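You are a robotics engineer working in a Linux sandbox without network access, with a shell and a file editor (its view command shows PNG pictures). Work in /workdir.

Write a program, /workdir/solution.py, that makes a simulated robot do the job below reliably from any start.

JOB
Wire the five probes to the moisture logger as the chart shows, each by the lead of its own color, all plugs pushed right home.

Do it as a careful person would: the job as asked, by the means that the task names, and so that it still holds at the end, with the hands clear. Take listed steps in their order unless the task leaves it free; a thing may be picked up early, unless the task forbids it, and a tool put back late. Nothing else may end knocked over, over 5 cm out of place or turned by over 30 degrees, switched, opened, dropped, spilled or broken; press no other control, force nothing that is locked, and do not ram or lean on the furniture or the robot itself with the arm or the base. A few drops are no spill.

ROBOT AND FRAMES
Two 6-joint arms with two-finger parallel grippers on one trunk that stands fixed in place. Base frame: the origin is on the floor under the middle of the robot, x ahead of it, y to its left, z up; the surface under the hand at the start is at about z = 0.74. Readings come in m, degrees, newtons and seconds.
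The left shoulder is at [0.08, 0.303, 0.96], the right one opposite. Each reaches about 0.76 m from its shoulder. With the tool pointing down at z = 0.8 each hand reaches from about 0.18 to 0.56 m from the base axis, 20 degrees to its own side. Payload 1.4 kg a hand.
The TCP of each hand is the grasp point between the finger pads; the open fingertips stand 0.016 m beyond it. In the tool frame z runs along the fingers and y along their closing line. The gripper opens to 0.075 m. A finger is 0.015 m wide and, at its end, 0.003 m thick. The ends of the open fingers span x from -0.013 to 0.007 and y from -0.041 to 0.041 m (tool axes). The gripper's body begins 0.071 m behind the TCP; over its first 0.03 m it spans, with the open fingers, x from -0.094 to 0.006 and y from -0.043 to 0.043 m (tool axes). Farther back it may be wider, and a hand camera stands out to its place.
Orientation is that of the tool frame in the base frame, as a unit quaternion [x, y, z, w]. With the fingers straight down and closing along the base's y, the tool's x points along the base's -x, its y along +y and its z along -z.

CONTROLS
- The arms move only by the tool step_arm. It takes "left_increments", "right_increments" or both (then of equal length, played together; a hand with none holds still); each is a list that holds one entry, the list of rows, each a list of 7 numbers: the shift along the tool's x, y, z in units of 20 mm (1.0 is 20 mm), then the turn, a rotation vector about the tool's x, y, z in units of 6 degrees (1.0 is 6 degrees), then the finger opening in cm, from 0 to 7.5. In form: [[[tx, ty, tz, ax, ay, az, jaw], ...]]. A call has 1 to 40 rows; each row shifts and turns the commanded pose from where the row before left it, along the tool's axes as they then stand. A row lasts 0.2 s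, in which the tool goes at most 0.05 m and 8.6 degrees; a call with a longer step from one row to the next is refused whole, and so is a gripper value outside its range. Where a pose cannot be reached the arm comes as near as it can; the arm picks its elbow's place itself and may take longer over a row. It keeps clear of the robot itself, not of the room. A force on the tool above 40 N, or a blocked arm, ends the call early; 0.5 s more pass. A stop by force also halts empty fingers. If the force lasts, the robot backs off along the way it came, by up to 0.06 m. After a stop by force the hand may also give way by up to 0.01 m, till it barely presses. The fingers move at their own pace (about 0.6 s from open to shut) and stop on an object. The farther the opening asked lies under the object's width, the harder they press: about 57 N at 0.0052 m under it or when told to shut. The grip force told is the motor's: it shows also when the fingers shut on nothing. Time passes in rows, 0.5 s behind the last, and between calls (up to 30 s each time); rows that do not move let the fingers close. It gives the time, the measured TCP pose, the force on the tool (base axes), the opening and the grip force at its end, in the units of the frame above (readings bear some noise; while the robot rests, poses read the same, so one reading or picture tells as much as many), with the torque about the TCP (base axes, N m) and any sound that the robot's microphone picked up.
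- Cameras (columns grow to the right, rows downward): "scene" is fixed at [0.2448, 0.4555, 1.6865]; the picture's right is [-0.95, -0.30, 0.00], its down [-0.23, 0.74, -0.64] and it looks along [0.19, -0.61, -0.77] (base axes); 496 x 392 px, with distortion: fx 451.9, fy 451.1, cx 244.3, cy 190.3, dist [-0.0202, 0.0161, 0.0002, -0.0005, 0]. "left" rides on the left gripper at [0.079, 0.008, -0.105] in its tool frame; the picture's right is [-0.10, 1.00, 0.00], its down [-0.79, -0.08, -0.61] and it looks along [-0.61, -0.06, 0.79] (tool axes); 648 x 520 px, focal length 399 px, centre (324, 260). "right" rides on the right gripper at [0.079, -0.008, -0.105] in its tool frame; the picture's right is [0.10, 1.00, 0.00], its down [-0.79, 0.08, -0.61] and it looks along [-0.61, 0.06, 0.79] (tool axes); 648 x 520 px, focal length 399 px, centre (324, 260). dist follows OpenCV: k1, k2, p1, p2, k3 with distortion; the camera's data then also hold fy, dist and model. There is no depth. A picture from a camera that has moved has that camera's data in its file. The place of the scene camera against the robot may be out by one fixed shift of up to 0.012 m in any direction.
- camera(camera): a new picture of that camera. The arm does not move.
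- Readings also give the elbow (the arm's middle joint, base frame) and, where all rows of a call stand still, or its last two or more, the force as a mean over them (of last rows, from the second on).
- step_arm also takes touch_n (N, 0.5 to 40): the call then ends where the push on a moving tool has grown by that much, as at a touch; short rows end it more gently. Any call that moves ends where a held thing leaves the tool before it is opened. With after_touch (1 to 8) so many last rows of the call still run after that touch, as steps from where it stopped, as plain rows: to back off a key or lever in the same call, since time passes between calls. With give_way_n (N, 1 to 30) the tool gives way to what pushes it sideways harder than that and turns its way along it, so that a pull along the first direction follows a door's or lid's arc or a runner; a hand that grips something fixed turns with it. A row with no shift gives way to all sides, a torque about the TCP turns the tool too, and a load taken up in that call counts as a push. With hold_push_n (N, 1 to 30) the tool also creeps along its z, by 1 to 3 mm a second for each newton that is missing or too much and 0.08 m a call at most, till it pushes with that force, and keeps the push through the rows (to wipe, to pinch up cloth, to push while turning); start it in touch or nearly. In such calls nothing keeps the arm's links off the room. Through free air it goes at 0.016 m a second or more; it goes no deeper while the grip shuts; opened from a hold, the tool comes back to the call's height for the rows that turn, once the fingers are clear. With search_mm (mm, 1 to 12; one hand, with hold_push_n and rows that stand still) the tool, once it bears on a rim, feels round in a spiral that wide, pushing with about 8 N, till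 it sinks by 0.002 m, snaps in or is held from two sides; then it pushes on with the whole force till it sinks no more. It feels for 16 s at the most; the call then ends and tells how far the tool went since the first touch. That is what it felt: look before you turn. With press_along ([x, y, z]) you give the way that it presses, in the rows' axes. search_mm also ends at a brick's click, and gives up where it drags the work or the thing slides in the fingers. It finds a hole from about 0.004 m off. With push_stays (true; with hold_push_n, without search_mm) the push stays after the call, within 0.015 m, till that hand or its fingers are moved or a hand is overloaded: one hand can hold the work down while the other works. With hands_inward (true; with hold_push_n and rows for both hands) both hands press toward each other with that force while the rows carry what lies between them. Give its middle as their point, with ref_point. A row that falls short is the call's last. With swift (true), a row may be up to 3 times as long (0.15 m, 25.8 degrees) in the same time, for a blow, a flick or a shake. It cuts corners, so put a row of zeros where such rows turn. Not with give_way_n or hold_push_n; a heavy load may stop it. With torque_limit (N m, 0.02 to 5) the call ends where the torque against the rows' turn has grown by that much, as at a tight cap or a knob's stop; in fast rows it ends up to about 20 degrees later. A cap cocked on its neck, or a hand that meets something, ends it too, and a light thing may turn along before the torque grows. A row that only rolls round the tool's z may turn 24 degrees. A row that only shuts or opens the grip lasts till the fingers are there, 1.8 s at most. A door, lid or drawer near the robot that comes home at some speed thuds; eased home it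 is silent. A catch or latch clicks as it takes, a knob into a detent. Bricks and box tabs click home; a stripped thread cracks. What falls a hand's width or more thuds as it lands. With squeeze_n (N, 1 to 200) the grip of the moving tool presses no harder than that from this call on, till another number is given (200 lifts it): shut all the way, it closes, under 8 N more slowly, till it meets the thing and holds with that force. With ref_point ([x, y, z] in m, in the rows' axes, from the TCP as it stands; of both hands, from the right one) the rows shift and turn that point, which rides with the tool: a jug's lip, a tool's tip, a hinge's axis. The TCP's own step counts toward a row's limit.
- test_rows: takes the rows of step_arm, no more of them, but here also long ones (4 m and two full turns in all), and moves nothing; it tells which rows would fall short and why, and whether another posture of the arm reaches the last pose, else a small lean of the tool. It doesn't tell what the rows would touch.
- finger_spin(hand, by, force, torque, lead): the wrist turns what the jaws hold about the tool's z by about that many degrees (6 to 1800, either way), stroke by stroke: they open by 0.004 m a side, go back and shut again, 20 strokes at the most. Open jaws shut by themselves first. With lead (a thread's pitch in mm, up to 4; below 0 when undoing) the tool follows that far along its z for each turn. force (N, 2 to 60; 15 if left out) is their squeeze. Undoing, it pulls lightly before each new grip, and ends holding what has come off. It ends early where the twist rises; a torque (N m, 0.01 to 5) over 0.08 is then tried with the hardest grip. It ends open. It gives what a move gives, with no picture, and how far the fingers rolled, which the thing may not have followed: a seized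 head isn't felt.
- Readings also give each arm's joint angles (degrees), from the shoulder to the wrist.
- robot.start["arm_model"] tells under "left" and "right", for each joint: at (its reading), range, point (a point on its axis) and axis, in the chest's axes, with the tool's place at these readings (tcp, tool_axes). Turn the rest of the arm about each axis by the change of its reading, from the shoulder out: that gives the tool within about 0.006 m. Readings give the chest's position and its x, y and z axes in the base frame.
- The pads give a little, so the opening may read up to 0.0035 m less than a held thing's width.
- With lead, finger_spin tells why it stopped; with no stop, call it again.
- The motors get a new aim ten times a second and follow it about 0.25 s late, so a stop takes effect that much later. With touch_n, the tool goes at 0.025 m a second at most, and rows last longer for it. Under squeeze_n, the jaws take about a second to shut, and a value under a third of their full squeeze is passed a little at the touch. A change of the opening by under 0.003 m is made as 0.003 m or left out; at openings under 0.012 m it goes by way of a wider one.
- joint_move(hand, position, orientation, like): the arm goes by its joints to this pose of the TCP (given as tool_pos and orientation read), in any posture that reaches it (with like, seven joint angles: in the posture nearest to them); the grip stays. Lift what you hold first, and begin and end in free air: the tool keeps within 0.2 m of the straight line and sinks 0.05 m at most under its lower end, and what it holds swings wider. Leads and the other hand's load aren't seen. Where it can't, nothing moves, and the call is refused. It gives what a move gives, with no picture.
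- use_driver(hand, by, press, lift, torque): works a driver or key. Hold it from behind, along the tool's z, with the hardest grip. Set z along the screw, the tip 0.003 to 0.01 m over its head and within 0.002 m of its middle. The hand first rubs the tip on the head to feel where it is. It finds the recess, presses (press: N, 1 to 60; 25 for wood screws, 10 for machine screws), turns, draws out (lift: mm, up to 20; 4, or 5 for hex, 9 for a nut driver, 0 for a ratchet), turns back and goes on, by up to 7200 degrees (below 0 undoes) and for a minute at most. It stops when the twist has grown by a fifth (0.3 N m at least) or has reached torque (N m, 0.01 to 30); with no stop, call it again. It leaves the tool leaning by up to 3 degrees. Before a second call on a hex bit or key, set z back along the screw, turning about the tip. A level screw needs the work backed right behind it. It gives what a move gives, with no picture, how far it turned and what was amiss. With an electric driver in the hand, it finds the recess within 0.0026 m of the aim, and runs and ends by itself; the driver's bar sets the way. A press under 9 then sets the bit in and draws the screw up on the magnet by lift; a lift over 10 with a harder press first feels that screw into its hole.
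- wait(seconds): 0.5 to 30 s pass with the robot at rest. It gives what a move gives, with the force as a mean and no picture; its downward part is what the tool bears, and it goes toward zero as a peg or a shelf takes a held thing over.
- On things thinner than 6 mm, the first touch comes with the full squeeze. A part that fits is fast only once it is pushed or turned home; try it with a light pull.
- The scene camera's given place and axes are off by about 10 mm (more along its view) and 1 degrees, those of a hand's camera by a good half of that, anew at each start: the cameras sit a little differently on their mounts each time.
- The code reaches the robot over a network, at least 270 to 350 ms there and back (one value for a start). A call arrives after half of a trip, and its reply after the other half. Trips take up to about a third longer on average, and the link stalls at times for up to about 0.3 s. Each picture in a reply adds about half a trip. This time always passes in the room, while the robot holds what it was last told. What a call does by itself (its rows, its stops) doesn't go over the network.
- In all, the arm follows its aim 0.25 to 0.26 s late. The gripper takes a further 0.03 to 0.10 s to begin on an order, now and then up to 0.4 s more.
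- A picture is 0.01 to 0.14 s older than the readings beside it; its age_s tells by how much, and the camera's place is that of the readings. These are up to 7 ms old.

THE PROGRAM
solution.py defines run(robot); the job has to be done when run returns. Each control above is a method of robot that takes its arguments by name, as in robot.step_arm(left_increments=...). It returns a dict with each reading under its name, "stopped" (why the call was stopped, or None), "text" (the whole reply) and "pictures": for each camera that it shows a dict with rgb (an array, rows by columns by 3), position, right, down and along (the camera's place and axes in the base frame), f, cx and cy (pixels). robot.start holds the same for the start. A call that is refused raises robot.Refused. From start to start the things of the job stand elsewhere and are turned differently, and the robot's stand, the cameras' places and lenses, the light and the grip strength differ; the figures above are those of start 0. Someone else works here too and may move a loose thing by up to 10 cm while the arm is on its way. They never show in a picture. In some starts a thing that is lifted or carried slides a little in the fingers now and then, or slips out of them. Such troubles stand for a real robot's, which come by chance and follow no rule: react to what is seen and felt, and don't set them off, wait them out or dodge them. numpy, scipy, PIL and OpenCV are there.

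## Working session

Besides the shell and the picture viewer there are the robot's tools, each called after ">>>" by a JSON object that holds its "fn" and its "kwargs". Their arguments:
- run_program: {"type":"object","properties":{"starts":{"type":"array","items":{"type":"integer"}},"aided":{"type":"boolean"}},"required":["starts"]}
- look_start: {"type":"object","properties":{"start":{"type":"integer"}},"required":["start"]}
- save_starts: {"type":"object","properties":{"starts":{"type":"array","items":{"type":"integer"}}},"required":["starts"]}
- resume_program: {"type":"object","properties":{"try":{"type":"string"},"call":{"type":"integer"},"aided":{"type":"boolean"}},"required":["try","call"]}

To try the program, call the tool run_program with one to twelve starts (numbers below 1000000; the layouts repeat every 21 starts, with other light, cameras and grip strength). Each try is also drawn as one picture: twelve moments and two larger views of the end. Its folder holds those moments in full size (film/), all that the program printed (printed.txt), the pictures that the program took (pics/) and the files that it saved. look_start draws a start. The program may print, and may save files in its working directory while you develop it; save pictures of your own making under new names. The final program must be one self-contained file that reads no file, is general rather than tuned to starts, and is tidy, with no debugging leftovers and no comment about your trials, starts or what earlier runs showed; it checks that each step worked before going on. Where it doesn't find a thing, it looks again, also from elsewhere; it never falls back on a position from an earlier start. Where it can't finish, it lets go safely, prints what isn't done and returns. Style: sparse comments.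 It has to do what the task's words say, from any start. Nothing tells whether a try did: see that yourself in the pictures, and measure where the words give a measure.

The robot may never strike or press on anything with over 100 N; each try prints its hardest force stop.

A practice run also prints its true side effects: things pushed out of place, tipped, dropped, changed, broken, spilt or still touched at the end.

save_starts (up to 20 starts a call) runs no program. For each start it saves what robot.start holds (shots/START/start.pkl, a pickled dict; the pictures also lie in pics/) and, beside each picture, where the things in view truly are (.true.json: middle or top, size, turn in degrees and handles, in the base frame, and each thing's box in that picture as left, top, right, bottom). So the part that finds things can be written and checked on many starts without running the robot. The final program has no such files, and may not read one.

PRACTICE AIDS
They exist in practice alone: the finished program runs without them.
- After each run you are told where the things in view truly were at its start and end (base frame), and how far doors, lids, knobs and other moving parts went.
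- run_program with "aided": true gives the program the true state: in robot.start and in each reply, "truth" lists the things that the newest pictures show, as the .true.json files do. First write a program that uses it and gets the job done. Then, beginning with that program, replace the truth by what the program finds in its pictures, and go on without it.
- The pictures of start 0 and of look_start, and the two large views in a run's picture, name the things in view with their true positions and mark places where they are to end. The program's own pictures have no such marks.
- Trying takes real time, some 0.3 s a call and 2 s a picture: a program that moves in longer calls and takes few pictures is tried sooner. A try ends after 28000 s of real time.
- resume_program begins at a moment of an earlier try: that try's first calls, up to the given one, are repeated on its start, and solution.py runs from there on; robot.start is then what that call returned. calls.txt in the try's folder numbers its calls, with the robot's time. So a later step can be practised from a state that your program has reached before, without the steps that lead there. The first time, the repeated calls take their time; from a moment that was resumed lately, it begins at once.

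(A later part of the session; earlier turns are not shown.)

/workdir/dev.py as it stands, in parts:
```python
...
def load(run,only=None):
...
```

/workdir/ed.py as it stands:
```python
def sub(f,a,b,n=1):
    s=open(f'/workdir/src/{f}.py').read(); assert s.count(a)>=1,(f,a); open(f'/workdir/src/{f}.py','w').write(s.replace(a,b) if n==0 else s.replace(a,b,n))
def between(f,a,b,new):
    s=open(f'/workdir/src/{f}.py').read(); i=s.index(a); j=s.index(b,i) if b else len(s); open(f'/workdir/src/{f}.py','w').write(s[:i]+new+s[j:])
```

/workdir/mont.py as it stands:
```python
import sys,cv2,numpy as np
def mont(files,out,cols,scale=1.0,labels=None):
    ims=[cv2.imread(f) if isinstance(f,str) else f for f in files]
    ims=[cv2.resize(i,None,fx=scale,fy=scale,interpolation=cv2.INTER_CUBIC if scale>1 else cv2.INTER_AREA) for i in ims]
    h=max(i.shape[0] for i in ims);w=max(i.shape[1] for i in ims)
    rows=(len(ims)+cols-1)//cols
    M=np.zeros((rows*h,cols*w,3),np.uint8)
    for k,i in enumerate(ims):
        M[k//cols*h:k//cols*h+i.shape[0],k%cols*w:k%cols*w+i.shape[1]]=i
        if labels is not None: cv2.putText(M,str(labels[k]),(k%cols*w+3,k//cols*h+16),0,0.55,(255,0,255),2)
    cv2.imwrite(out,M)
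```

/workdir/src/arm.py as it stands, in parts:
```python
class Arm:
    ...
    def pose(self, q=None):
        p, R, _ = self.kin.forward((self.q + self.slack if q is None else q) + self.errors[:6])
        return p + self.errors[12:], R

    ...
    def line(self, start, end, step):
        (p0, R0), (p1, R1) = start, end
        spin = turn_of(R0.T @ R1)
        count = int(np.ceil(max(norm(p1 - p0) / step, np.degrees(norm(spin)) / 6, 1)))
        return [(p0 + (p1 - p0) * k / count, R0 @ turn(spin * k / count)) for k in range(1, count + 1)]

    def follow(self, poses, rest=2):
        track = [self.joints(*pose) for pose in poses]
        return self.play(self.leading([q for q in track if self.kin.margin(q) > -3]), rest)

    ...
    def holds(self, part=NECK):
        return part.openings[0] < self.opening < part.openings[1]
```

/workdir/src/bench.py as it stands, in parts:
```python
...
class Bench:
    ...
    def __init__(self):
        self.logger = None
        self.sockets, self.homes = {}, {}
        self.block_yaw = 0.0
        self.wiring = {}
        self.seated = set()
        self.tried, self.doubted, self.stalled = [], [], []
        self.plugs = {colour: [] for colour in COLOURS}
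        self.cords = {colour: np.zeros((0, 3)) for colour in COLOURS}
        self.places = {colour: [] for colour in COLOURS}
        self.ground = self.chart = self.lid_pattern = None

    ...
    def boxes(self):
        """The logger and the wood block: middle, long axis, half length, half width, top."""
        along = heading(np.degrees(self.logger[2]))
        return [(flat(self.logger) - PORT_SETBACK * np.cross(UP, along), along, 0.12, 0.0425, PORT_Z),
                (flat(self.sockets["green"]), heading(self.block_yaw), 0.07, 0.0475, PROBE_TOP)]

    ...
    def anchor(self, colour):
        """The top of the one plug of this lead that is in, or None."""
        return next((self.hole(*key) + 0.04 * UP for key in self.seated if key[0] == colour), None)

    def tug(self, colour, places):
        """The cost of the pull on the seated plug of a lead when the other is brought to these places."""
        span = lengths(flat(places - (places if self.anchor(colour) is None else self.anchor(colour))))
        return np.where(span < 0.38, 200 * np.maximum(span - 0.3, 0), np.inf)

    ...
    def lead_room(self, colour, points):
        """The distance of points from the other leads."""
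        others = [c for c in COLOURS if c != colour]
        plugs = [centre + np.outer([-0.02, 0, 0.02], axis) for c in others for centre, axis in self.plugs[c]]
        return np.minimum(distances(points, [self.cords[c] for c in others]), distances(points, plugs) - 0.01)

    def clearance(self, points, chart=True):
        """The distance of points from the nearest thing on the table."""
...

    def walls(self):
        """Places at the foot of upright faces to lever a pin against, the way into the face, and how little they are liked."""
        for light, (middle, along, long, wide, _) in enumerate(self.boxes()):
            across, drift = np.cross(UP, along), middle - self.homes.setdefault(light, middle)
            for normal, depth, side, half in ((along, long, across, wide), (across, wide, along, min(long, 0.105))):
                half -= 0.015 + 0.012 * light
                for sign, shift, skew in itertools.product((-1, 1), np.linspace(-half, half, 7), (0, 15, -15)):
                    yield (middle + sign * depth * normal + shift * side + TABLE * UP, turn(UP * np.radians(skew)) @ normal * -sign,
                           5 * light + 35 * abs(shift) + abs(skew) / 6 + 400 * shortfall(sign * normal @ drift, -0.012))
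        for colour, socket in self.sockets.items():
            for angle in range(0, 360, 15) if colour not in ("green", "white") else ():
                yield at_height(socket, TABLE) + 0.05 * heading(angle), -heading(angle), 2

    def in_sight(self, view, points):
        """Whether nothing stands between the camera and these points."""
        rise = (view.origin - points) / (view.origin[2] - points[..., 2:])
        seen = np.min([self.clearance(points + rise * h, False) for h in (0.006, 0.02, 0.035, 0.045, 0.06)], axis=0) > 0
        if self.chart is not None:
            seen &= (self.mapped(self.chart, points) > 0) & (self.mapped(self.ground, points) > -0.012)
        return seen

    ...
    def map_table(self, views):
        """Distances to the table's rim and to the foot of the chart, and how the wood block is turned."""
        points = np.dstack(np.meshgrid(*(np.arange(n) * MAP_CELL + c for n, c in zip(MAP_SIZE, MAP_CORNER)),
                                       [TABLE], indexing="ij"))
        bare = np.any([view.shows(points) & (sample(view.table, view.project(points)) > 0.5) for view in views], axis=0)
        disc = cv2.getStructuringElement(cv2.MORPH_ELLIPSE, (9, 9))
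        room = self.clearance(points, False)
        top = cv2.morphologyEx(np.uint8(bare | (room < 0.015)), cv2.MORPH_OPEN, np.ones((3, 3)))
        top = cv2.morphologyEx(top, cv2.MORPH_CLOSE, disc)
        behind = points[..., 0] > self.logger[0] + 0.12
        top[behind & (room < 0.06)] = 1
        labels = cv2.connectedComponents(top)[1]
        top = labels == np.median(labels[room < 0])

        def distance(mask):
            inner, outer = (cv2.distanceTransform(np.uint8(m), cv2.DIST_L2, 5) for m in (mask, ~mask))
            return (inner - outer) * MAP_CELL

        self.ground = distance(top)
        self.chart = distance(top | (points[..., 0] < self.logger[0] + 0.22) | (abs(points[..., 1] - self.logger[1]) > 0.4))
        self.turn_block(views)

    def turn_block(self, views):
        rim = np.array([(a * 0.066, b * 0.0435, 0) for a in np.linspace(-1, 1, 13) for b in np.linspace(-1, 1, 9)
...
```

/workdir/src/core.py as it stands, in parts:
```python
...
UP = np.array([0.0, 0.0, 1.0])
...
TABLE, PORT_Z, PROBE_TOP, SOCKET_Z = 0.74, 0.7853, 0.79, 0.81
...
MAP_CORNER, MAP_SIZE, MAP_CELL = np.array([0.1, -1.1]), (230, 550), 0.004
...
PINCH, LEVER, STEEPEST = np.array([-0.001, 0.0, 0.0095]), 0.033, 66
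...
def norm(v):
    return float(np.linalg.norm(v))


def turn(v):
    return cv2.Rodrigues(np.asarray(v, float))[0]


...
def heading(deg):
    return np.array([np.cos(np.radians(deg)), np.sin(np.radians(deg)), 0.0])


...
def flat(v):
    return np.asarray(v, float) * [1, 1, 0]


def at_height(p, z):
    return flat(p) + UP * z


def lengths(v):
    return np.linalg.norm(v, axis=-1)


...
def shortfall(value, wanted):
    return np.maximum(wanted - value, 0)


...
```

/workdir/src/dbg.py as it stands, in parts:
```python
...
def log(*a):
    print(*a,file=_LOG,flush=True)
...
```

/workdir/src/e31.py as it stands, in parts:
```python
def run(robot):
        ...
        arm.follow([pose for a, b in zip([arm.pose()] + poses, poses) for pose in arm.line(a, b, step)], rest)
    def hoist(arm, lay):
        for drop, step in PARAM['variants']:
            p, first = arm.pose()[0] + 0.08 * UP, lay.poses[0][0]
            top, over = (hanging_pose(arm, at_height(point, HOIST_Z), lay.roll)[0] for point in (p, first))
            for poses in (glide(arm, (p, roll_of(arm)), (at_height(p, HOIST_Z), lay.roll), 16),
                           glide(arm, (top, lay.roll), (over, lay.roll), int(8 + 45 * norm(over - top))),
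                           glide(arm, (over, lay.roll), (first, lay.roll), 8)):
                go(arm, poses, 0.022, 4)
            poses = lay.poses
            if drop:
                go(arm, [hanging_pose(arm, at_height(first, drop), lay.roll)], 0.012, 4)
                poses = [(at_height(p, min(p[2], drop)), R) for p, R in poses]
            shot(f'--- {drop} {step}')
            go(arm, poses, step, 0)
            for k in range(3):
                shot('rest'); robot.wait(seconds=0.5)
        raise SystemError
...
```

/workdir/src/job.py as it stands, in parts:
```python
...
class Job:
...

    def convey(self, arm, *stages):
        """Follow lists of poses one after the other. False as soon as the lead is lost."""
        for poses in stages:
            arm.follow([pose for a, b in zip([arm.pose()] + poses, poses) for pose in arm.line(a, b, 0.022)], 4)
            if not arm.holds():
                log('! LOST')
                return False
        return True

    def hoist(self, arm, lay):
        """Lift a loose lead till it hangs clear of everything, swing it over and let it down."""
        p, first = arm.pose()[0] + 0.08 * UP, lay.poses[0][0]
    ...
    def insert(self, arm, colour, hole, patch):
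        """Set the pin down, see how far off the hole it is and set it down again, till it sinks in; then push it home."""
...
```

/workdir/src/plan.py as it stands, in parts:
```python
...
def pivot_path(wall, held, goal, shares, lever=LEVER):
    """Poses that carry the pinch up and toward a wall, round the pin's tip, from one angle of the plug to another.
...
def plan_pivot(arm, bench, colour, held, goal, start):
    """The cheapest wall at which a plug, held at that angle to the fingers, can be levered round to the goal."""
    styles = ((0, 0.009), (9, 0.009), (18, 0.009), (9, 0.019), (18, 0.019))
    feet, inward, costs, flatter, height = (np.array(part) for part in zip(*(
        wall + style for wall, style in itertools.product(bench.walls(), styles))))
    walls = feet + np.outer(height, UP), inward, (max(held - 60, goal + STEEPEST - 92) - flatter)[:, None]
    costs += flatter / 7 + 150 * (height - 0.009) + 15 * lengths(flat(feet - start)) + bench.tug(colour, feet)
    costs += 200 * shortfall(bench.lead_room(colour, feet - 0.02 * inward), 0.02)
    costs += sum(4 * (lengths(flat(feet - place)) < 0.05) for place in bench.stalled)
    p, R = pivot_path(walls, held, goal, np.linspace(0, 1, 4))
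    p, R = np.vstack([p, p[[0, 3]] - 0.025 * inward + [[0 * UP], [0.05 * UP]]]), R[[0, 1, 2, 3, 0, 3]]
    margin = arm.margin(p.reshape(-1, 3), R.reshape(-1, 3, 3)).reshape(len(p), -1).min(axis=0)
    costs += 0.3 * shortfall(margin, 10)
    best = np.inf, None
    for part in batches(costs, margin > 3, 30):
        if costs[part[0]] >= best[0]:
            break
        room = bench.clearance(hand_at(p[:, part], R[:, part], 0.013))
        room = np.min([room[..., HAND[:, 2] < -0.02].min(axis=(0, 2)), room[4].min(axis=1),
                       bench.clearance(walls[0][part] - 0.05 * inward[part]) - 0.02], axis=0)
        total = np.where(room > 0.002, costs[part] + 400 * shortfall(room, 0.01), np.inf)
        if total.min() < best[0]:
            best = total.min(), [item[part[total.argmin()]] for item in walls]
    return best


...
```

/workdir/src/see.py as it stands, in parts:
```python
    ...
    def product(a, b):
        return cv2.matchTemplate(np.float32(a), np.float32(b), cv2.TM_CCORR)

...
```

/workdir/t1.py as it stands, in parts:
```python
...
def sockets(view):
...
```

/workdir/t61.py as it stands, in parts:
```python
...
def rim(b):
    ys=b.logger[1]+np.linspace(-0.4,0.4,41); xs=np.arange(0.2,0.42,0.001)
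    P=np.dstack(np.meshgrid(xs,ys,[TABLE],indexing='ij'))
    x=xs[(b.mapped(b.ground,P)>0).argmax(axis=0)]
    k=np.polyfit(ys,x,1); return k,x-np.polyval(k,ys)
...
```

```bash
cd /workdir && sed -n 351,700p src/job.py
```

```text
        """Lift a loose lead till it hangs clear of everything, swing it over and let it down."""
        p, first = arm.pose()[0] + 0.08 * UP, lay.poses[0][0]
        top, over = (hanging_pose(arm, at_height(point, HOIST_Z), lay.roll)[0] for point in (p, first))
        log('hoist', lay.line[0] * 1000, lay.line[-1] * 1000, round(lay.cost, 1), np.degrees([roll_of(arm), lay.roll]))
        return self.convey(arm, glide(arm, (p, roll_of(arm)), (at_height(p, HOIST_Z), lay.roll), 16),
                           glide(arm, (top, lay.roll), (over, lay.roll), int(8 + 45 * norm(over - top))),
                           glide(arm, (over, lay.roll), (first, lay.roll), 8), lay.poses)

    def draw_out(self, arm, anchor, way, lay):
        """Lift the held cord round its seated plug, neither taut nor slack, and lay the loose plug down."""
        reach, dome = min(way, 0.55 * way + 0.1), []
        ends = (np.r_[arm.pose()[0], roll_of(arm)], np.r_[lay.poses[0][0], lay.roll])
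        for *point, roll in np.linspace(*ends, 24):
            offset = flat(point - anchor)
            offset *= min(0.8 * reach / max(norm(offset), 0.01), 1)
            dome.append(hanging_pose(arm, anchor + offset + np.sqrt(reach ** 2 - offset @ offset) * UP, roll))
        log('draw', lay.line[3] * 1000, round(lay.cost, 1), np.degrees([ends[0][3], lay.roll]))
        return self.convey(arm, dome, lay.poses)

    def put_down(self, arm, colour, end, plug):
        """Lay the plug that the arm may still hold beside the logger."""
        lay = self.plan_put_down(arm, colour, end, plug) if arm.holds() else Lay(np.inf)
        log('put down', round(lay.cost, 1), lay.poses and (lay.line[0] * 1000, (lay.line[0] - lay.line[1])[:2] * 4000))
        done = False
        if lay.poses and self.bench.anchor(colour) is None:
            done = self.hoist(arm, lay)
        elif lay.poses:
            (p, R), = lay.poses
            done = (arm.travel(p + lay.line[1] - lay.line[0] + 0.06 * UP, R) and arm.move(p + 0.02 * UP, R, rest=0)
                    and arm.move(p, R, 0.008))
        self.leave(arm, colour, lay.line[1:2] if done else None)

    def move_by_plug(self, colour, end, planned):
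        grasp = self.pick_up(planned, colour)
        if grasp:
            self.put_down(grasp.arm, colour, end, gripped(grasp))

    def move_by_cord(self, colour, planned, way, lay):
        arm, anchor = planned.arm, self.bench.anchor(colour)
        if not self.pick_up(planned, colour):
            return
        if anchor is None:
            self.leave(arm, colour, lay.line[[9, 14]] if self.hoist(arm, lay) else None)
        else:
            self.leave(arm, colour, lay.line[3:4] if self.draw_out(arm, anchor, way, lay) else None)

    def drag(self, arm, lay):
        """Set the shut fingertips down behind a cord and draw them over the table."""
        log('drag', arm.side, lay.line * 1000, round(lay.cost, 1), 'lean', np.degrees(np.arccos(-lay.poses[0][1][2, 2])).round())
        p, R = lay.poses[0]
        self.bench.tried.append(lay.line[0])
        self.use(arm).settle()
        arm.jaw = 2.4
        if not arm.travel(p + 0.03 * UP, R):
            return
        arm.grip(0, 2)
        log("  look", arm.look().n)
        arm.move(p + 0.002 * UP, R, 0.008)
        for _ in range(6):
            if arm.rise(-0.004) > -0.002:
                break
        sink = (arm.pose()[0][2] - p[2] - 0.01) * UP
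        arm.follow([pose for (a, A), (b, B) in zip(lay.poses, lay.poses[1:]) for pose in arm.line((a + sink, A), (b + sink, B), 0.007)])
        log("  look", arm.look().n)
        p, R = arm.pose()
        arm.move(p + 0.04 * UP, R, 0.012, 0)

    def sight_plug(self, arm, colour):
        """How the plug sits in the fingers, looked at from more than one place if need be; None if it is gone."""
        for _ in range(3):
            if not arm.holds(PLUG):
                break
            plug = find_held(arm.look(), colour)
            if plug is not None:
                return plug
            p, R = arm.pose()
            arm.move(p + 0.03 * UP + 0.03 * unit(arm.base - flat(p)), R)
        return None

    def lever(self, arm, wall, held, goal, lever):
        """One stroke against a wall with the plug held loosely. Gives the pose at its end, or None."""
        inward, shares = wall[1], np.linspace(0, 1, 13)
        p, R = pivot_path(wall, held, goal, shares, lever)
        go = arm.move if norm(arm.pose()[0] - p[0]) < 0.1 else arm.travel
        if not (go(p[0] - 0.02 * inward + 0.06 * UP, R[0]) and arm.move(p[0] - 0.012 * inward, R[0], 0.015, 0)):
            return None
        arm.grip(0, 2, squeeze_n=1)
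        # The arm yields like a spring, so it is aimed beyond the path by as much as it falls short.
        beyond, step = 0.002, 0.008
        for stage in (np.arange(7), np.arange(7, 13), [12, 12], [12, 12], [12, 12]):
            lead = beyond + step * np.minimum(np.arange(1, len(stage) + 1) / 2, 1)
            if not (arm.follow(list(zip(p[stage] + np.outer(lead, inward), R[stage]))) and arm.holds(PLUG)):
                break
            end, k, beyond = arm.pose(), stage[-1], lead[-1]
            step = np.clip((p[k] - end[0] + (R[k] - end[1]) @ PINCH) @ inward, -0.006, 0.006)
            log('  stage', np.round([1000 * beyond, 1000 * step, np.degrees(np.arcsin(-end[1][:, 2] @ inward))], 1))
            if k == 12 and step < 0.0015:
                break
        end = arm.pose()
        arm.move(end[0] - 0.01 * inward, end[1], 0.01, 0)
        arm.grip(0, 2, squeeze_n=200)
        arm.move(end[0] - 0.03 * inward + 0.065 * UP, end[1])
        return end

    def stand_up(self, arm, colour, held, goal):
        """Lever the plug against a wall until it points nearly along the fingers."""
        plug, wall, deeper = find_held(arm.look(), colour, held - 8, held + 8) or held_at(held), None, 0
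        for stroke in range(4):
            last, wall = wall, plan_pivot(arm, self.bench, colour, held, goal, arm.pose()[0])[1]
            if wall is None or not arm.holds(PLUG):
                break
            deeper *= last is not None and norm(flat(wall[0] - last[0])) < 0.04
            log('wall', wall[0] * 1000, wall[1][:2] * 100, wall[2], 'goal', goal, 'deeper', round(deeper * 1000, 1))
            end = self.lever(arm, (wall[0] + deeper * wall[1], *wall[1:]), held, goal, norm(plug[0] - PINCH))
            plug = self.sight_plug(arm, colour)
            if plug is None or angle_of(plug) < goal + 7 + 2 * stroke:
                break
            held = angle_of(plug) + 4
            if end is None or stroke > 0:
                self.bench.stalled.append(wall[0])
            if end is not None:
                deeper = np.clip((end[0] + end[1] @ plug[0] - wall[0]) @ wall[1] + PIN_RADIUS, -0.004, 0.03)
        arm.held = plug
        return plug is not None and 3 < angle_of(plug) < 46

    def sight_hole(self, arm, colour, end, trail, used):
        """Hold the plug upright over its hole. Gives the hole's place and the pattern round it, or None."""
        bench = self.bench
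        for attempt in range(3):
            hole = bench.hole(colour, end)
            cost, R = plan_seat(arm, bench, hole, arm.held, trail, used)
            if cost == np.inf or not arm.travel(hole + 0.026 * UP - R @ arm.held[0], R):
                break
            view, angle = arm.look(), angle_of(arm.held)
            bench.note(view)
            plug = find_held(view, colour, -10, 54)
            if plug is not None and plug[2] > arm.held[2] - 0.3:
                arm.held = plug
            if abs(angle_of(arm.held) - angle) > 2.5 and not attempt:
                continue
            seen = find_hole(view, hole, 0.012) if norm(bench.hole(colour, end) - hole) < 0.008 else None
            log('  hole', view.n, None if seen is None else (seen - hole) * 1000, 'seat', round(cost, 1), 'roll', np.degrees(roll_of(arm)).round(), true_held(view, colour))
            if seen is not None:
                return seen, hole_pattern(view, seen, 0.018, 0.002 + (PORT_RADIUS if end == "port" else SOCKET_RADIUS))
            arm.move(hole + 0.12 * UP - R @ arm.held[0], R)
            bench.note(arm.look())
            if norm(bench.hole(colour, end) - hole) < 0.004:
                break
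        return None

    def insert(self, arm, colour, hole, patch):
        """Set the pin down, see how far off the hole it is and set it down again, till it sinks in; then push it home."""
        R = arm.pose()[1]
        away = unit(flat(hole - arm.eye(*arm.pose())[0]))
        aside = np.cross(UP, away)

        def offset():
            view = arm.look()
            score, shift = match(hole_pattern(view, hole, 0.028), patch)
            miss = view.on_plane(view.project(arm.tip()), hole[2]) - hole - 0.0003 * np.r_[shift, 0]
            log('  offset', view.n, np.array([miss @ away, miss @ aside]) * 1000, 'score', round(float(score), 2), 'shift', shift * 0.3, 'tip', (arm.tip() - hole) * 1000, true_held(view, colour))
            return miss

        arc, target = arm.jacobian()[:, 1], hole + 0.003 * away + 0.002 * aside
        arm.move(target + 0.01 * arc / arc[2] - R @ arm.held[0], R, 0.008)
        arm.snapped, level, near = False, None, 0
        for _ in range(7):
            if not arm.holds(PLUG):
                return False
            if level:
                arm.steer(target)
            arm.touch_down(level or hole[2], bool(level))
            miss, z = offset(), arm.tip()[2]
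            level = z if level is None or abs(z - level - 0.001) < 0.003 or z > level else level
            if abs(miss @ aside) < 0.0025 and miss @ away < 0.0025:
                if 0.0006 < norm(miss) < 0.0025:
                    arm.press(-4 * UP - 2 * unit(miss))
                arm.press(-12 * UP, 3)
                log('  pressed', round((arm.tip()[2] - level) * 1000, 1))
                if arm.snapped or (arm.tip()[2] < level - 0.0035 and offset() @ away < -0.003):
                    return self.push_home(arm, hole, away, level)
                arm.press(-UP, 2)
                miss = offset()
                if arm.tip()[2] < level - 0.0015 and miss @ away < -0.0025:
                    return self.push_home(arm, hole, away, level)
                near += norm(miss) < 0.0012
            target = arm.tip() - miss + 0.0004 * min(near, 4) * turn(UP * 2.4 * near) @ away
            arm.rise(level + 0.005 - arm.tip()[2] + 0.01 * (miss @ away < -0.006))
        return False

    def push_home(self, arm, hole, away, level):
        """Push ever harder, rocking the plug, until it snaps in. Where it sticks part way, grip it anew."""
        pivot, aside = hole - 0.004 * UP, np.cross(UP, away)
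        rocks = ((21, -3, 0), (25, -3, 0), (25, -6, 0), (25, 0, 0), (25, 3, 0), (25, -9, 0), (25, -4, 4), (25, -4, -4),
                 (25, -12, 0), (29, -6, 0), (33, -3, 0), (36, 0, 0))
        for _ in range(3):
            for force in (16, 21):
                if not arm.snapped:
                    arm.press(-force * UP, 2)
                    log('  push', force, 0, 0, arm.snapped)
            p, R = arm.pose()
            for force, a, b in rocks:
                if arm.snapped or not arm.holds(PLUG):
                    break
                tilt = turn(np.radians(a) * aside + np.radians(b) * away)
                arm.press(-force * UP, 2, arm.joints(pivot + tilt @ (p - pivot), tilt @ R))
                log('  push', force, a, b, arm.snapped)
            arm.press(0 * UP, 2)
            log('  pushed', arm.snapped, 'depth', round((level - arm.tip()[2]) * 1000, 1))
            if arm.snapped or arm.tip()[2] > level - 0.005 or not arm.holds(PLUG):
                break
            arm.grip(1.9, 2)
            arm.grip(0, 3)
        return arm.snapped

    def seat(self, arm, colour, end, trail):
        """Insert the held plug; if that fails, see anew how it sits in the fingers and try from another side."""
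        used = []
        while len(used) < 4 and arm.holds(PLUG):
            sighted = self.sight_hole(arm, colour, end, trail, used)
            used.append(arm.pose()[1][:, 0])
            if sighted is None:
                continue
            if self.insert(arm, colour, *sighted):
                return True
            p, R = arm.pose()
            arm.move(p + 0.03 * UP, R, 0.006, 0)
            plug = self.sight_plug(arm, colour)
            if plug is None or not 3 < angle_of(plug) < 46:
                break
            arm.held = plug
        return False

    def plug_in(self, colour, end, planned, goal):
        arm, bench, grasp = planned.arm, self.bench, self.pick_up(planned, colour)
        if grasp is None:
            return
        trail, places = heading(0), []
        ready = self.stand_up(arm, colour, angle_of(gripped(grasp)), goal)
        if ready and bench.anchor(colour) is None:
            lay = plan_trail(arm, bench, colour, end, arm.held, self.seats(colour, other(end)))
            trail, places = unit(lay.line[1] - lay.line[0]), [lay.line[3]]
            ready = self.hoist(arm, lay)
        if ready and self.seat(arm, colour, end, trail):
            bench.seated.add((colour, end))
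            bench.tried, bench.doubted, bench.stalled = [], [], []
            log('SEATED', colour, end)
            self.leave(arm, colour, places)
        else:
            log('FAILED', colour, end)
            self.put_down(arm, colour, end, arm.held or gripped(grasp))
            self.inspect(bench.ports()[2])

    def advance(self, colour, end, limit):
        """Plug in if the cost of that is under the limit; else bring the lead to a better place and return False."""
        bench = self.bench
        for look in (self.locate, self.search):
            views = look(colour)
            cost, grasp, goal = self.plan_plugging(colour, end)
            log('plan', colour, end, round(cost, 1))
            if cost < limit:
                self.plug_in(colour, end, grasp, goal)
                return True
            grasp = self.plan_by_plug(colour, end)
            if grasp.cost < 18:
                self.move_by_plug(colour, end, grasp)
                return False
        traced, cord, drags = self.traced(colour, views), Grasp(np.inf), []
        if len(traced[0]):
            bench.cords[colour] = traced[0]
            cord, way, lay = self.plan_by_cord(colour, end, views, traced)
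            if bench.anchor(colour) is None and min(cord.cost + 4, grasp.cost) > 22:
                drags = [(arm, drag) for arm in self.arms for drag in [plan_drag(arm, bench, *traced)] if drag.poses]
        if drags:
            self.drag(*min(drags, key=lambda drag: drag[1].cost))
        elif cord.cost + 4 < grasp.cost:
            self.move_by_cord(colour, cord, way, lay)
        elif grasp.arm:
            self.move_by_plug(colour, end, grasp)
        return False

    def open_ends(self, colour):
        return [end for end in ENDS if (colour, end) not in self.bench.seated]

    def wire(self, colour):
        moves = 0
        for _ in range(10):
            if not self.open_ends(colour) or moves > 6:
                break
            checkpoint(self)
            try:
                moves = 0 if self.advance(colour, self.open_ends(colour)[0], 9 + 4 * moves) else moves + 1
            except (self.robot.Refused, ValueError) as trouble:
                log('! TROUBLE', __import__('traceback').format_exc())
                print(f"A try at the {colour} lead was broken off: {trouble}")
                self.busy.settle()
                self.leave(self.busy, colour, None)
                moves += 1

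    def order(self):
        """The leads that lie nearest come first, as their places are needed for laying out the others."""
        def rank(colour):
            depth = max((place[0] for place in self.bench.places[colour]), default=1)
            return 200 * depth + min(self.plan_plugging(colour, ENDS[0])[0], 20)

        return sorted((colour for colour in COLOURS if self.open_ends(colour)), key=rank)

    def verify(self):
        """Look over all the holes; one that is empty in two pictures has lost its plug."""
        bench, views = self.bench, []
        for hole in sorted((bench.hole(*key) for key in bench.seated), key=lambda hole: hole[1]):
            if sum(view.shows(hole + circle(0.02, 8)).all() and norm(view.origin - hole) < 0.4 for view in views) < 2:
                views += self.inspect(hole + [0, 0.06, 0], 0.3, (25, -25))
        for (colour, end), count in collections.Counter(key for view in views for key in bench.empty_holes(view)).items():
            log('! EMPTY', colour, end, count)
            if count > 1:
                bench.seated.remove((colour, end))
                bench.expect(colour, bench.hole(colour, end))


def run(robot):
    job = Job(Spy(robot)) if not RESUME else restore(robot)
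    try:
        if not job.bench.wiring:
            job.survey()
        for _ in range(3):
            for colour in job.order():
                job.wire(colour)
            job.verify()
            if not any(map(job.open_ends, COLOURS)):
                break
    except (Unfinished, robot.Refused) as trouble:
        print("Stopped early:", trouble)
    finally:
        dump(job)
    job.park(job.busy)
    for colour in COLOURS:
        for end in job.open_ends(colour):
            print(f"Not done: the {colour} lead is not in its {end}.")
```

```bash
cd /workdir && cat t60.py t61.py dg.py nv.py dev.py; ls runs | tail -20; ls runs/044_start112 | head -50
```

```text
from dev import *
import dev
dev.log=lambda *a:None
def ck(run,n):
    job,V=load(run,set()); S=pickle.load(open(f'runs/{run}/ck{n}.pkl','rb')); job.bench.__dict__.update(S['bench']); return job
if __name__=='__main__':
  for run,n,colour,side,held,goal,start in (('044_start112',704,'green',0,67,22,[.37,.12,.8]),('044_start111',492,'green',0,75,22,[.45,.1,.8]),('044_start113',350,'green',0,67,22,[.41,.15,.8]),('044_start112',581,'red',1,85,22,[.38,0,.8]),('044_start112',581,'red',1,44,22,[.38,-.05,.8])):
    job=ck(run,n); b=job.bench; arm=job.arms[side]; W=list(b.walls()); print('==',run,colour,arm.side,b.logger.round(3)*1000)
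    groups=collections.defaultdict(list)
    for w in W:
        mid,along=b.boxes()[0][:2]; o=w[0]-mid; a,c=o@along,o@np.cross(UP,along)
        if abs(abs(a)-0.12)<1e-4 and abs(c)<0.05: k='end%+d'%np.sign(a)
        elif abs(abs(c)-0.0425)<1e-4 and abs(a)<0.12: k='long%+d'%np.sign(c)
        else: k=min(b.sockets,key=lambda c:norm(b.sockets[c]-w[0]))
        groups[k].append(w)
    for k,ws in groups.items():
        b.walls=lambda:[(a,c,float(d)) for a,c,d in ws]
        cost,w=plan_pivot(arm,b,colour,held,goal,np.array(start))
        if w is not None: print(k,round(cost,1),w[0]*1000,w[1][:2]*100,w[2])
from dev import *
import dev
dev.log=lambda *a:None
def rim(b):
    ys=b.logger[1]+np.linspace(-0.4,0.4,41); xs=np.arange(0.2,0.42,0.001)
    P=np.dstack(np.meshgrid(xs,ys,[TABLE],indexing='ij'))
    x=xs[(b.mapped(b.ground,P)>0).argmax(axis=0)]
    k=np.polyfit(ys,x,1); return k,x-np.polyval(k,ys)
for run in sys.argv[1:]:
    job,V=load(run,set(range(60,700))); b=job.bench; k,res=rim(b); print('==',run,(k*1000).round(1),'res',(res*1000).round().astype(int))
    out=[]
    for v in V:
        if v.origin[2]>1.02 or v.n<60: continue
        ys=v.origin[1]+np.linspace(-0.12,0.12,49); s=np.arange(-0.025,0.025,0.0005)
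        P=np.stack([np.polyval(k,ys)[None]+s[:,None],ys[None]+0*s[:,None],TABLE+0*ys[None]+0*s[:,None]],-1)
        ok=v.shows(P).all(axis=0)&(b.in_sight(v,P[-20]))
        T=sample(v.table,v.project(P))>0.5
        ok&=(T[-12:].mean(axis=0)>0.9)&(T[:12].mean(axis=0)<0.1)
        if ok.sum()>15:
            e=s[T[:,ok].argmax(axis=0)]; out.append((v.arm.side[0],v.origin[1],np.percentile(e,15)*1000))
    for side in 'lr':
        e=[o[2] for o in out if o[0]==side]
        if e: print(side,len(e),np.percentile(e,[10,50,90]))
import sys,re,glob
def nums(s): return [float(x) for x in re.findall(r'-?\d+\.?\d*(?:e-?\d+)?',s)]
for run in sys.argv[1:]:
  for d in sorted(glob.glob(f'runs/{run}*')) if not run[-1].isdigit() or '_' not in run else [f'runs/{run}']:
    print('==',d); line=''; off=0; pushes=[]
    for l in open(d+'/log.txt'):
        l=l.rstrip(); t=l.strip()
        if l.startswith('#'):
            if 'stopped' in l: line+=f' STOP@{l.split()[0][1:]}'
            elif 'reach' in l: line+=f' REACH@{l.split()[0][1:]}'
            continue
        if t.startswith('CHECKPOINT'):
            if line: print(line)
            line=t.split()[1]; off=0
        elif t.startswith('located'):
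            a=t.split('TRUE')[0]; P=re.findall(r'\[([^\]]*)\]\[([^\]]*)\]',a)
            import math
            line+=' '+t.split()[1][0]+' '+''.join('(%d,%d>%d)'%(*nums(p)[:2],math.degrees(math.atan2(*nums(q)[::-1]))) for p,q in P)+'v'+re.search(r'(\d+) views',t).group(1)
        elif t.startswith('plan'): line+=' '+t.split()[2]+':'+t.split()[3]
        elif t.startswith('grasp'): w=t.split(); line+=' G'+w[1][0].upper()+{'0.002':'c','0.003':'n'}.get(w[2],'')+'%s'%str([int(x) for x in nums(t.split('cost')[1])[1:4]]).replace(' ','')
        elif t.startswith(('off ','off2','off3')): line+='%s'%str([int(round(x)) for x in nums(t[4:])[:3]]).replace(' ','')
        elif t.startswith('holds False'): line+=' MISS'
        elif t.startswith('put down'): n=nums(t); line+=' put'+(str([int(x) for x in n[1:3]]).replace(' ','') if len(n)>2 else ' NONE')
        elif t.startswith('hoist'): line+=' HO'
        elif t.startswith('draw'): line+=' DRAW'
        elif t.startswith('drag'): line+=' DRAG'+str([int(x) for x in nums(t)[:6]]).replace(' ','')
        elif t.startswith('traced'): line+=' tr'+t.split()[-1]
        elif t.startswith('seen') and 'None' in t: line+=' unseen'
        elif t.startswith('wall'): line+=' W'
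        elif t.startswith('stage'): line+='|%d'%nums(t)[0]
        elif t.startswith('held'): line+=' %d'%nums(t)[1]+('?' if 0<float(re.search(r'score (\S+)',t).group(1))<6.5 else '')
        elif t.startswith('not held'): line+=' notheld'
        elif t.startswith('hole'): line+=' H'+('-' if 'None' in t else ''); line+=('t'+re.search(r'tilt (\d+)',t).group(1) if 'tilt' in t else '')
        elif t.startswith('offset'): line+='.'
        elif t.startswith('push '): line+='p'
        elif t.split()[0] in('SEATED','FAILED'): line+=' '+t.split()[0]
        elif t.startswith('SOCKET'): line+=' sock'
        elif t.startswith('LOGGER'): line+=' logger'
        elif t.startswith('!'): line+=' '+t
    print(line)
from dev import *
# nv.py run:n ... : the first picture at or after call n
ims=[];labels=[]
for a in sys.argv[1:]:
    if ':' not in a: continue
    run,ns=a.split(':'); run=run.replace('.','_start')
    N=[d['n'] for d in pickle.load(open(f'runs/{run}/state.pkl','rb'))['views']]
    want={min(n for n in N if n>=int(x)) for x in ns.split(',')}
    job,V=load(run,want)
    for v in V: ims.append(bgr(v)[:400,64:584]); labels.append(f'{run[9:]}:{v.n}')
mont(ims,'v/a.png',3,0.85,labels)
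import pickle,glob,time,sys,json,os
from mont import mont
OFFLINE=True
for _f in ('core','dbg','view','arm','see','bench','plan','job'): exec(compile(open(f'/workdir/src/{_f}.py').read(),f'/workdir/src/{_f}.py','exec'))
def bgr(v): return v.rgb[...,::-1].copy()
def dots(im,uv,c=(0,255,255),r=1):
    for p in np.reshape(uv,(-1,2)):
        if np.all(np.abs(p)<3000): cv2.circle(im,(int(round(p[0]*8)),int(round(p[1]*8))),int(r*8),c,-1,cv2.LINE_AA,3)
class Fake:
    Refused=Exception
def load(run,only=None):
    run=run if run.startswith('runs') else 'runs/'+run
    S=pickle.load(open(run+'/state.pkl','rb')); r=Fake(); r.start=S['start']; job=Job(r)
    for a in job.arms:
        a.errors=np.r_[S['errors'][a.side],0,0,0][:15]; p,R=a.told; pic=r.start['pictures'][a.side]
        a.mount=S['mounts'][a.side] if 'mounts' in S else (R.T@(pic['position']-p),R.T@camera_axes(pic))
    job.bench.__dict__.update(S['bench']); views=[]
    files=sorted(glob.glob(run+'/pics/*.png'),key=lambda f:int(os.path.basename(f).split('_')[0])); files=[f for f in files if '/000_' not in f and 'scene' not in f]
    files=files[-len(S['views']):]
    for d,f in zip(S['views'],files):
        if only is not None and d['n'] not in only: continue
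        a=job.arms[d['side']=='right']; a.opening=d['opening']; a.q=d['q']; a.held=d.get('held')
        v=View(dict(d['picture'],rgb=cv2.imread(f)[...,::-1]),a); v.n=d['n']; v.truth=d['truth']; v.file=f; views.append(v)
    return job,views
def load_rec(s):
    f=f'v/rec{s}.pkl'
    r=Fake(); r.start=pickle.load(open(f'shots/{s}/start.pkl','rb')); job=Job(r); views=[]
    for k,e in enumerate(pickle.load(open(f'runs/012_start{s}/rec.pkl','rb'))):
        a=job.arms[e['side']=='right']; a.opening=e['opening']; v=View(e['pic'],a); v.n=k; v.truth=e['truth']; views.append(v)
    b=job.bench
    if not os.path.exists(f):
        sights=[(v,find_rings(v),find_sockets(v)) for v in views]
        for v,rings,_ in sights:
            P=v.on_plane(rings,PORT_Z); row=row_of_ports(P)
            if row is not None: b.set_ports(P[row])
        tips=[]
        for a in job.arms:
            own=[v for v in views[:12] if v.arm is a]; tips.append((own[0],find_fingertips(own)))
        b.guess_sockets(sights)
        for l in(True,False): b.calibrate(job.arms,tips,sights,l)
        pickle.dump((b.logger,b.sockets,[a.errors for a in job.arms]),open(f,'wb'))
    b.logger,b.sockets,E=pickle.load(open(f,'rb'))
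    for a,e in zip(job.arms,E): a.errors=e
    for v in views: v.place()
    return job,views
def mosaic(job,V,z=0.743,cell=0.0015):
    y0=job.bench.logger[1]
    xs=np.arange(0.85,0.22,-cell); ys=np.arange(y0+0.62,y0-0.55,-cell)
    P=np.dstack(np.meshgrid(xs,ys,[z],indexing='ij')); best=np.zeros(P.shape[:2]); im=np.zeros(P.shape,np.uint8)
    for v in V:
        d=v.origin-P; w=d[...,2]/lengths(d)*v.shows(P); m=w>best; best[m]=w[m]; im[m]=sample(bgr(v),v.project(P))[m]
    return im,lambda p:np.stack([(ys[0]-p[...,1])/cell,(xs[0]-p[...,0])/cell],-1)
BGR=dict(blue=(255,120,0),green=(0,255,0),yellow=(0,255,255),white=(255,255,255),red=(0,0,255))
def draw_bench(job,im,px):
    b=job.bench
    xs=np.arange(0.22,0.85,0.002); ys=np.arange(-1,1,0.002); P=np.dstack(np.meshgrid(xs,ys,[TABLE+0.02],indexing='ij'))
    dots(im,px(P[abs(b.clearance(P))<0.0008]),(255,0,255),0.5); dots(im,px(P[abs(b.mapped(b.ground,P))<0.0015]),(255,255,0),0.5)
def truth_job(s):
    r=Fake(); r.start=pickle.load(open(f'shots/{s}/start.pkl','rb')); job=Job(r); b=job.bench
    T={}
    for c in ('left','right','scene'):
        for t in json.load(open(f'shots/{s}/pics/000_{c}.true.json'))['things']: T[(t['name'],tuple(t['centre']))]=t
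    T=list(T.values()); return job,T
033_start1
034_start44
034_start47
034_start54
035_start47
036_start47
037_start47
038_start47
039_start47
040_start47
041_start47
042_start47
043_start47
044_start111
044_start112
044_start113
045_start112
046_start112
047_start112
048_start112
calls.txt
ck1011.pkl
ck1029.pkl
ck1057.pkl
ck1084.pkl
ck1121.pkl
ck114.pkl
ck1150.pkl
ck1175.pkl
ck1203.pkl
ck1239.pkl
ck1268.pkl
ck1296.pkl
ck144.pkl
ck200.pkl
ck255.pkl
ck312.pkl
ck336.pkl
ck355.pkl
ck382.pkl
ck410.pkl
ck430.pkl
ck467.pkl
ck497.pkl
ck504.pkl
ck530.pkl
ck54.pkl
ck581.pkl
ck650.pkl
ck704.pkl
ck740.pkl
ck807.pkl
ck915.pkl
ck945.pkl
ck974.pkl
film
film.png
log.txt
pics
printed.txt
solution.py
state.pkl
```

View /workdir/start0/pics/000_scene.png

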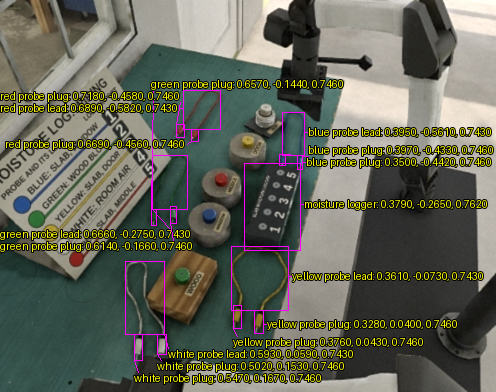

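```bash
cd /workdir && ls runs/044_start113/film; python3 -c "
import cv2,glob
f=sorted(glob.glob('runs/044_start113/film/*'))
print([cv2.imread(x).shape for x in f[:2]+f[-2:]])"
```

```text
00_0s.png
01_46s.png
02_91s.png
03_177s.png
04_252s.png
05_350s.png
06_493s.png
07_691s.png
08_904s.png
09_1123s.png
10_1314s.png
11_1479s.png
[(400, 640, 3), (400, 640, 3), (400, 640, 3), (400, 640, 3)]
```

View /workdir/runs/044_start113/film.png

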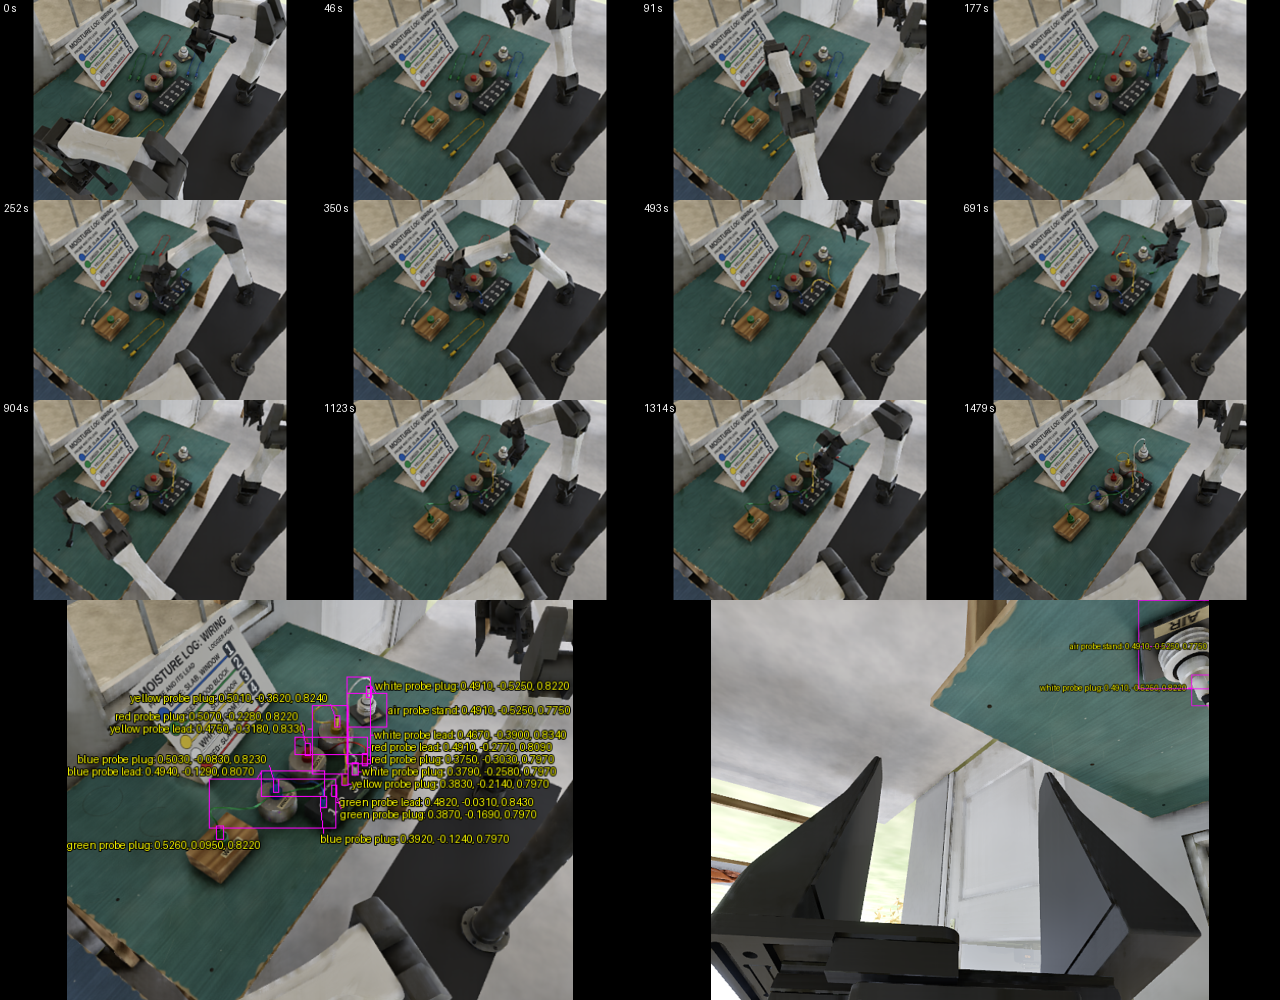

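```bash
cd /workdir && cat > /tmp/e.py <<'EOF'
import sys; sys.path.insert(0,'/workdir')
from ed import *
sub('bench','''        self.logger = None
        self.sockets, self.homes = {}, {}
''','''        self.logger = self.home = None
        self.sockets = {}
''')
sub('bench','self.ground = self.chart = self.lid_pattern = None','self.ground = self.rim = self.chart = self.lid_pattern = None')
between('bench','    def walls(self):','    def in_sight','''    def walls(self, colour):
        """Places on upright faces to lever a pin against, the way into the face, and how little they are liked.

        The table's own front is one of them for a lead that cannot fall.
        """
        middle, along, long, wide, _ = self.boxes()[0]
        across, skews = np.cross(UP, along), (0, 15, -15)
        for z, dislike in ((TABLE + 0.009, 0), (TABLE + 0.019, 1.5)):
            for normal, depth, side, half in ((along, long, across, wide - 0.015), (across, wide, along, 0.09)):
                for sign, shift, skew in itertools.product((-1, 1), np.linspace(-half, half, 7), skews):
                    foot, push = sign * depth * normal + shift * side, turn(UP * np.radians(skew)) @ normal * -sign
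                    drift = 400 * shortfall(sign * normal @ (middle - self.home), -0.012)
                    yield at_height(middle + foot, z), push, dislike + 70 * norm(np.cross(foot, push)) + abs(skew) / 6 + drift
            for core, angle in itertools.product(("blue", "yellow", "red"), range(0, 360, 15)):
                yield at_height(self.sockets[core], z) + 0.05 * heading(angle), -heading(angle), dislike + 2
        for y, skew in itertools.product(middle[1] + np.arange(-0.4, 0.41, 0.04), skews * (self.anchor(colour) is not None)):
            place = np.array([np.polyval(self.rim, y), y, TABLE - 0.014])
            yield place, heading(skew - np.degrees(self.rim[0])), 4 + abs(skew) / 6

''')
sub('bench','''        self.turn_block(views)

''','''        front = points[(self.ground > 0).argmax(axis=0), np.arange(MAP_SIZE[1])]
        x, y, _ = front[abs(front[:, 1] - self.logger[1]) < 0.4].T
        self.rim = least_squares(lambda line: np.polyval(line, y) - x, [0, np.median(x)], loss="cauchy", f_scale=0.004).x - [0, 0.005]
        self.home = self.boxes()[0][0]
        self.turn_block(views)

''')
between('plan','    styles = ((0, 0.009)','    p, R = pivot_path(walls, held','''    tips, inward, costs, flatter = (np.array(part) for part in zip(*(
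        wall + (flatter,) for wall in bench.walls(colour) for flatter in (0, 9, 18))))
    walls = tips, inward, (max(held - 60, goal + STEEPEST - 92) - flatter)[:, None]
    costs += flatter / 7 + 15 * lengths(flat(tips - start)) + bench.tug(colour, tips)
    costs += 200 * shortfall(bench.lead_room(colour, at_height(tips - 0.02 * inward, TABLE)), 0.02)
    costs += sum(4 * (lengths(flat(tips - place)) < 0.05) for place in bench.stalled)
''')
sub('plan','bench.clearance(walls[0][part] - 0.05 * inward[part])','bench.clearance(tips[part] - 0.05 * inward[part])')
between('job','    def convey(self','    def hoist','''    def convey(self, arm, *stages):
        """Follow lists of poses, the last one, which lays the lead down, slowly. False as soon as the lead is lost."""
        for poses in stages:
            step = 0.01 if poses is stages[-1] else 0.022
            arm.follow([pose for a, b in zip([arm.pose()] + poses, poses) for pose in arm.line(a, b, step)], 4)
            if not arm.holds():
                log('! LOST')
                return False
        return True

''')
EOF
python3 /tmp/e.py && cat > t62.py <<'EOF'
from dev import *
import dev
dev.log=lambda *a:None
from t61 import rim
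EOF
python3 - <<'EOF'
import json,numpy as np
c=json.load(open('/workdir/start0/pics/000_scene.json')); print(c)
o=np.array(c['position']); A=np.array([c['right'],c['down'],c['along']]).T
for uv in ((376,170),(385,280),(393,388),(467,165),(432,215)):
    d=A@np.array([(uv[0]-244.3)/451.9,(uv[1]-190.3)/451.1,1])
    for z in (0.893,0.8,0.7): print(uv,z,(o+d*(z-o[2])/d[2]).round(3))
EOF
```

```text
{'position': [0.2448, 0.4555, 1.6865], 'right': [-0.9527, -0.3039, 0.0], 'down': [-0.2346, 0.7355, -0.6356], 'along': [0.1931, -0.6055, -0.772], 'f': 451.9, 'cx': 244.3, 'cy': 190.3, 'fy': 451.1, 'dist': [-0.0202, 0.0161, 0.0002, -0.0005, 0], 'model': 'radial', 'age_s': 0.08}
(376, 170) 0.893 [ 0.166 -0.321  0.893]
(376, 170) 0.8 [ 0.157 -0.412  0.8  ]
(376, 170) 0.7 [ 0.147 -0.509  0.7  ]
(385, 280) 0.893 [ 0.112 -0.034  0.893]
(385, 280) 0.8 [ 0.097 -0.091  0.8  ]
(385, 280) 0.7 [ 0.08  -0.153  0.7  ]
(393, 388) 0.893 [0.076 0.166 0.893]
(393, 388) 0.8 [0.056 0.132 0.8  ]
(393, 388) 0.7 [0.035 0.096 0.7  ]
(467, 165) 0.893 [-0.039 -0.403  0.893]
(467, 165) 0.8 [-0.072 -0.503  0.8  ]
(467, 165) 0.7 [-0.108 -0.612  0.7  ]
(432, 215) 0.893 [ 0.033 -0.225  0.893]
(432, 215) 0.8 [ 0.008 -0.304  0.8  ]
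(432, 215) 0.7 [-0.019 -0.39   0.7  ]
```

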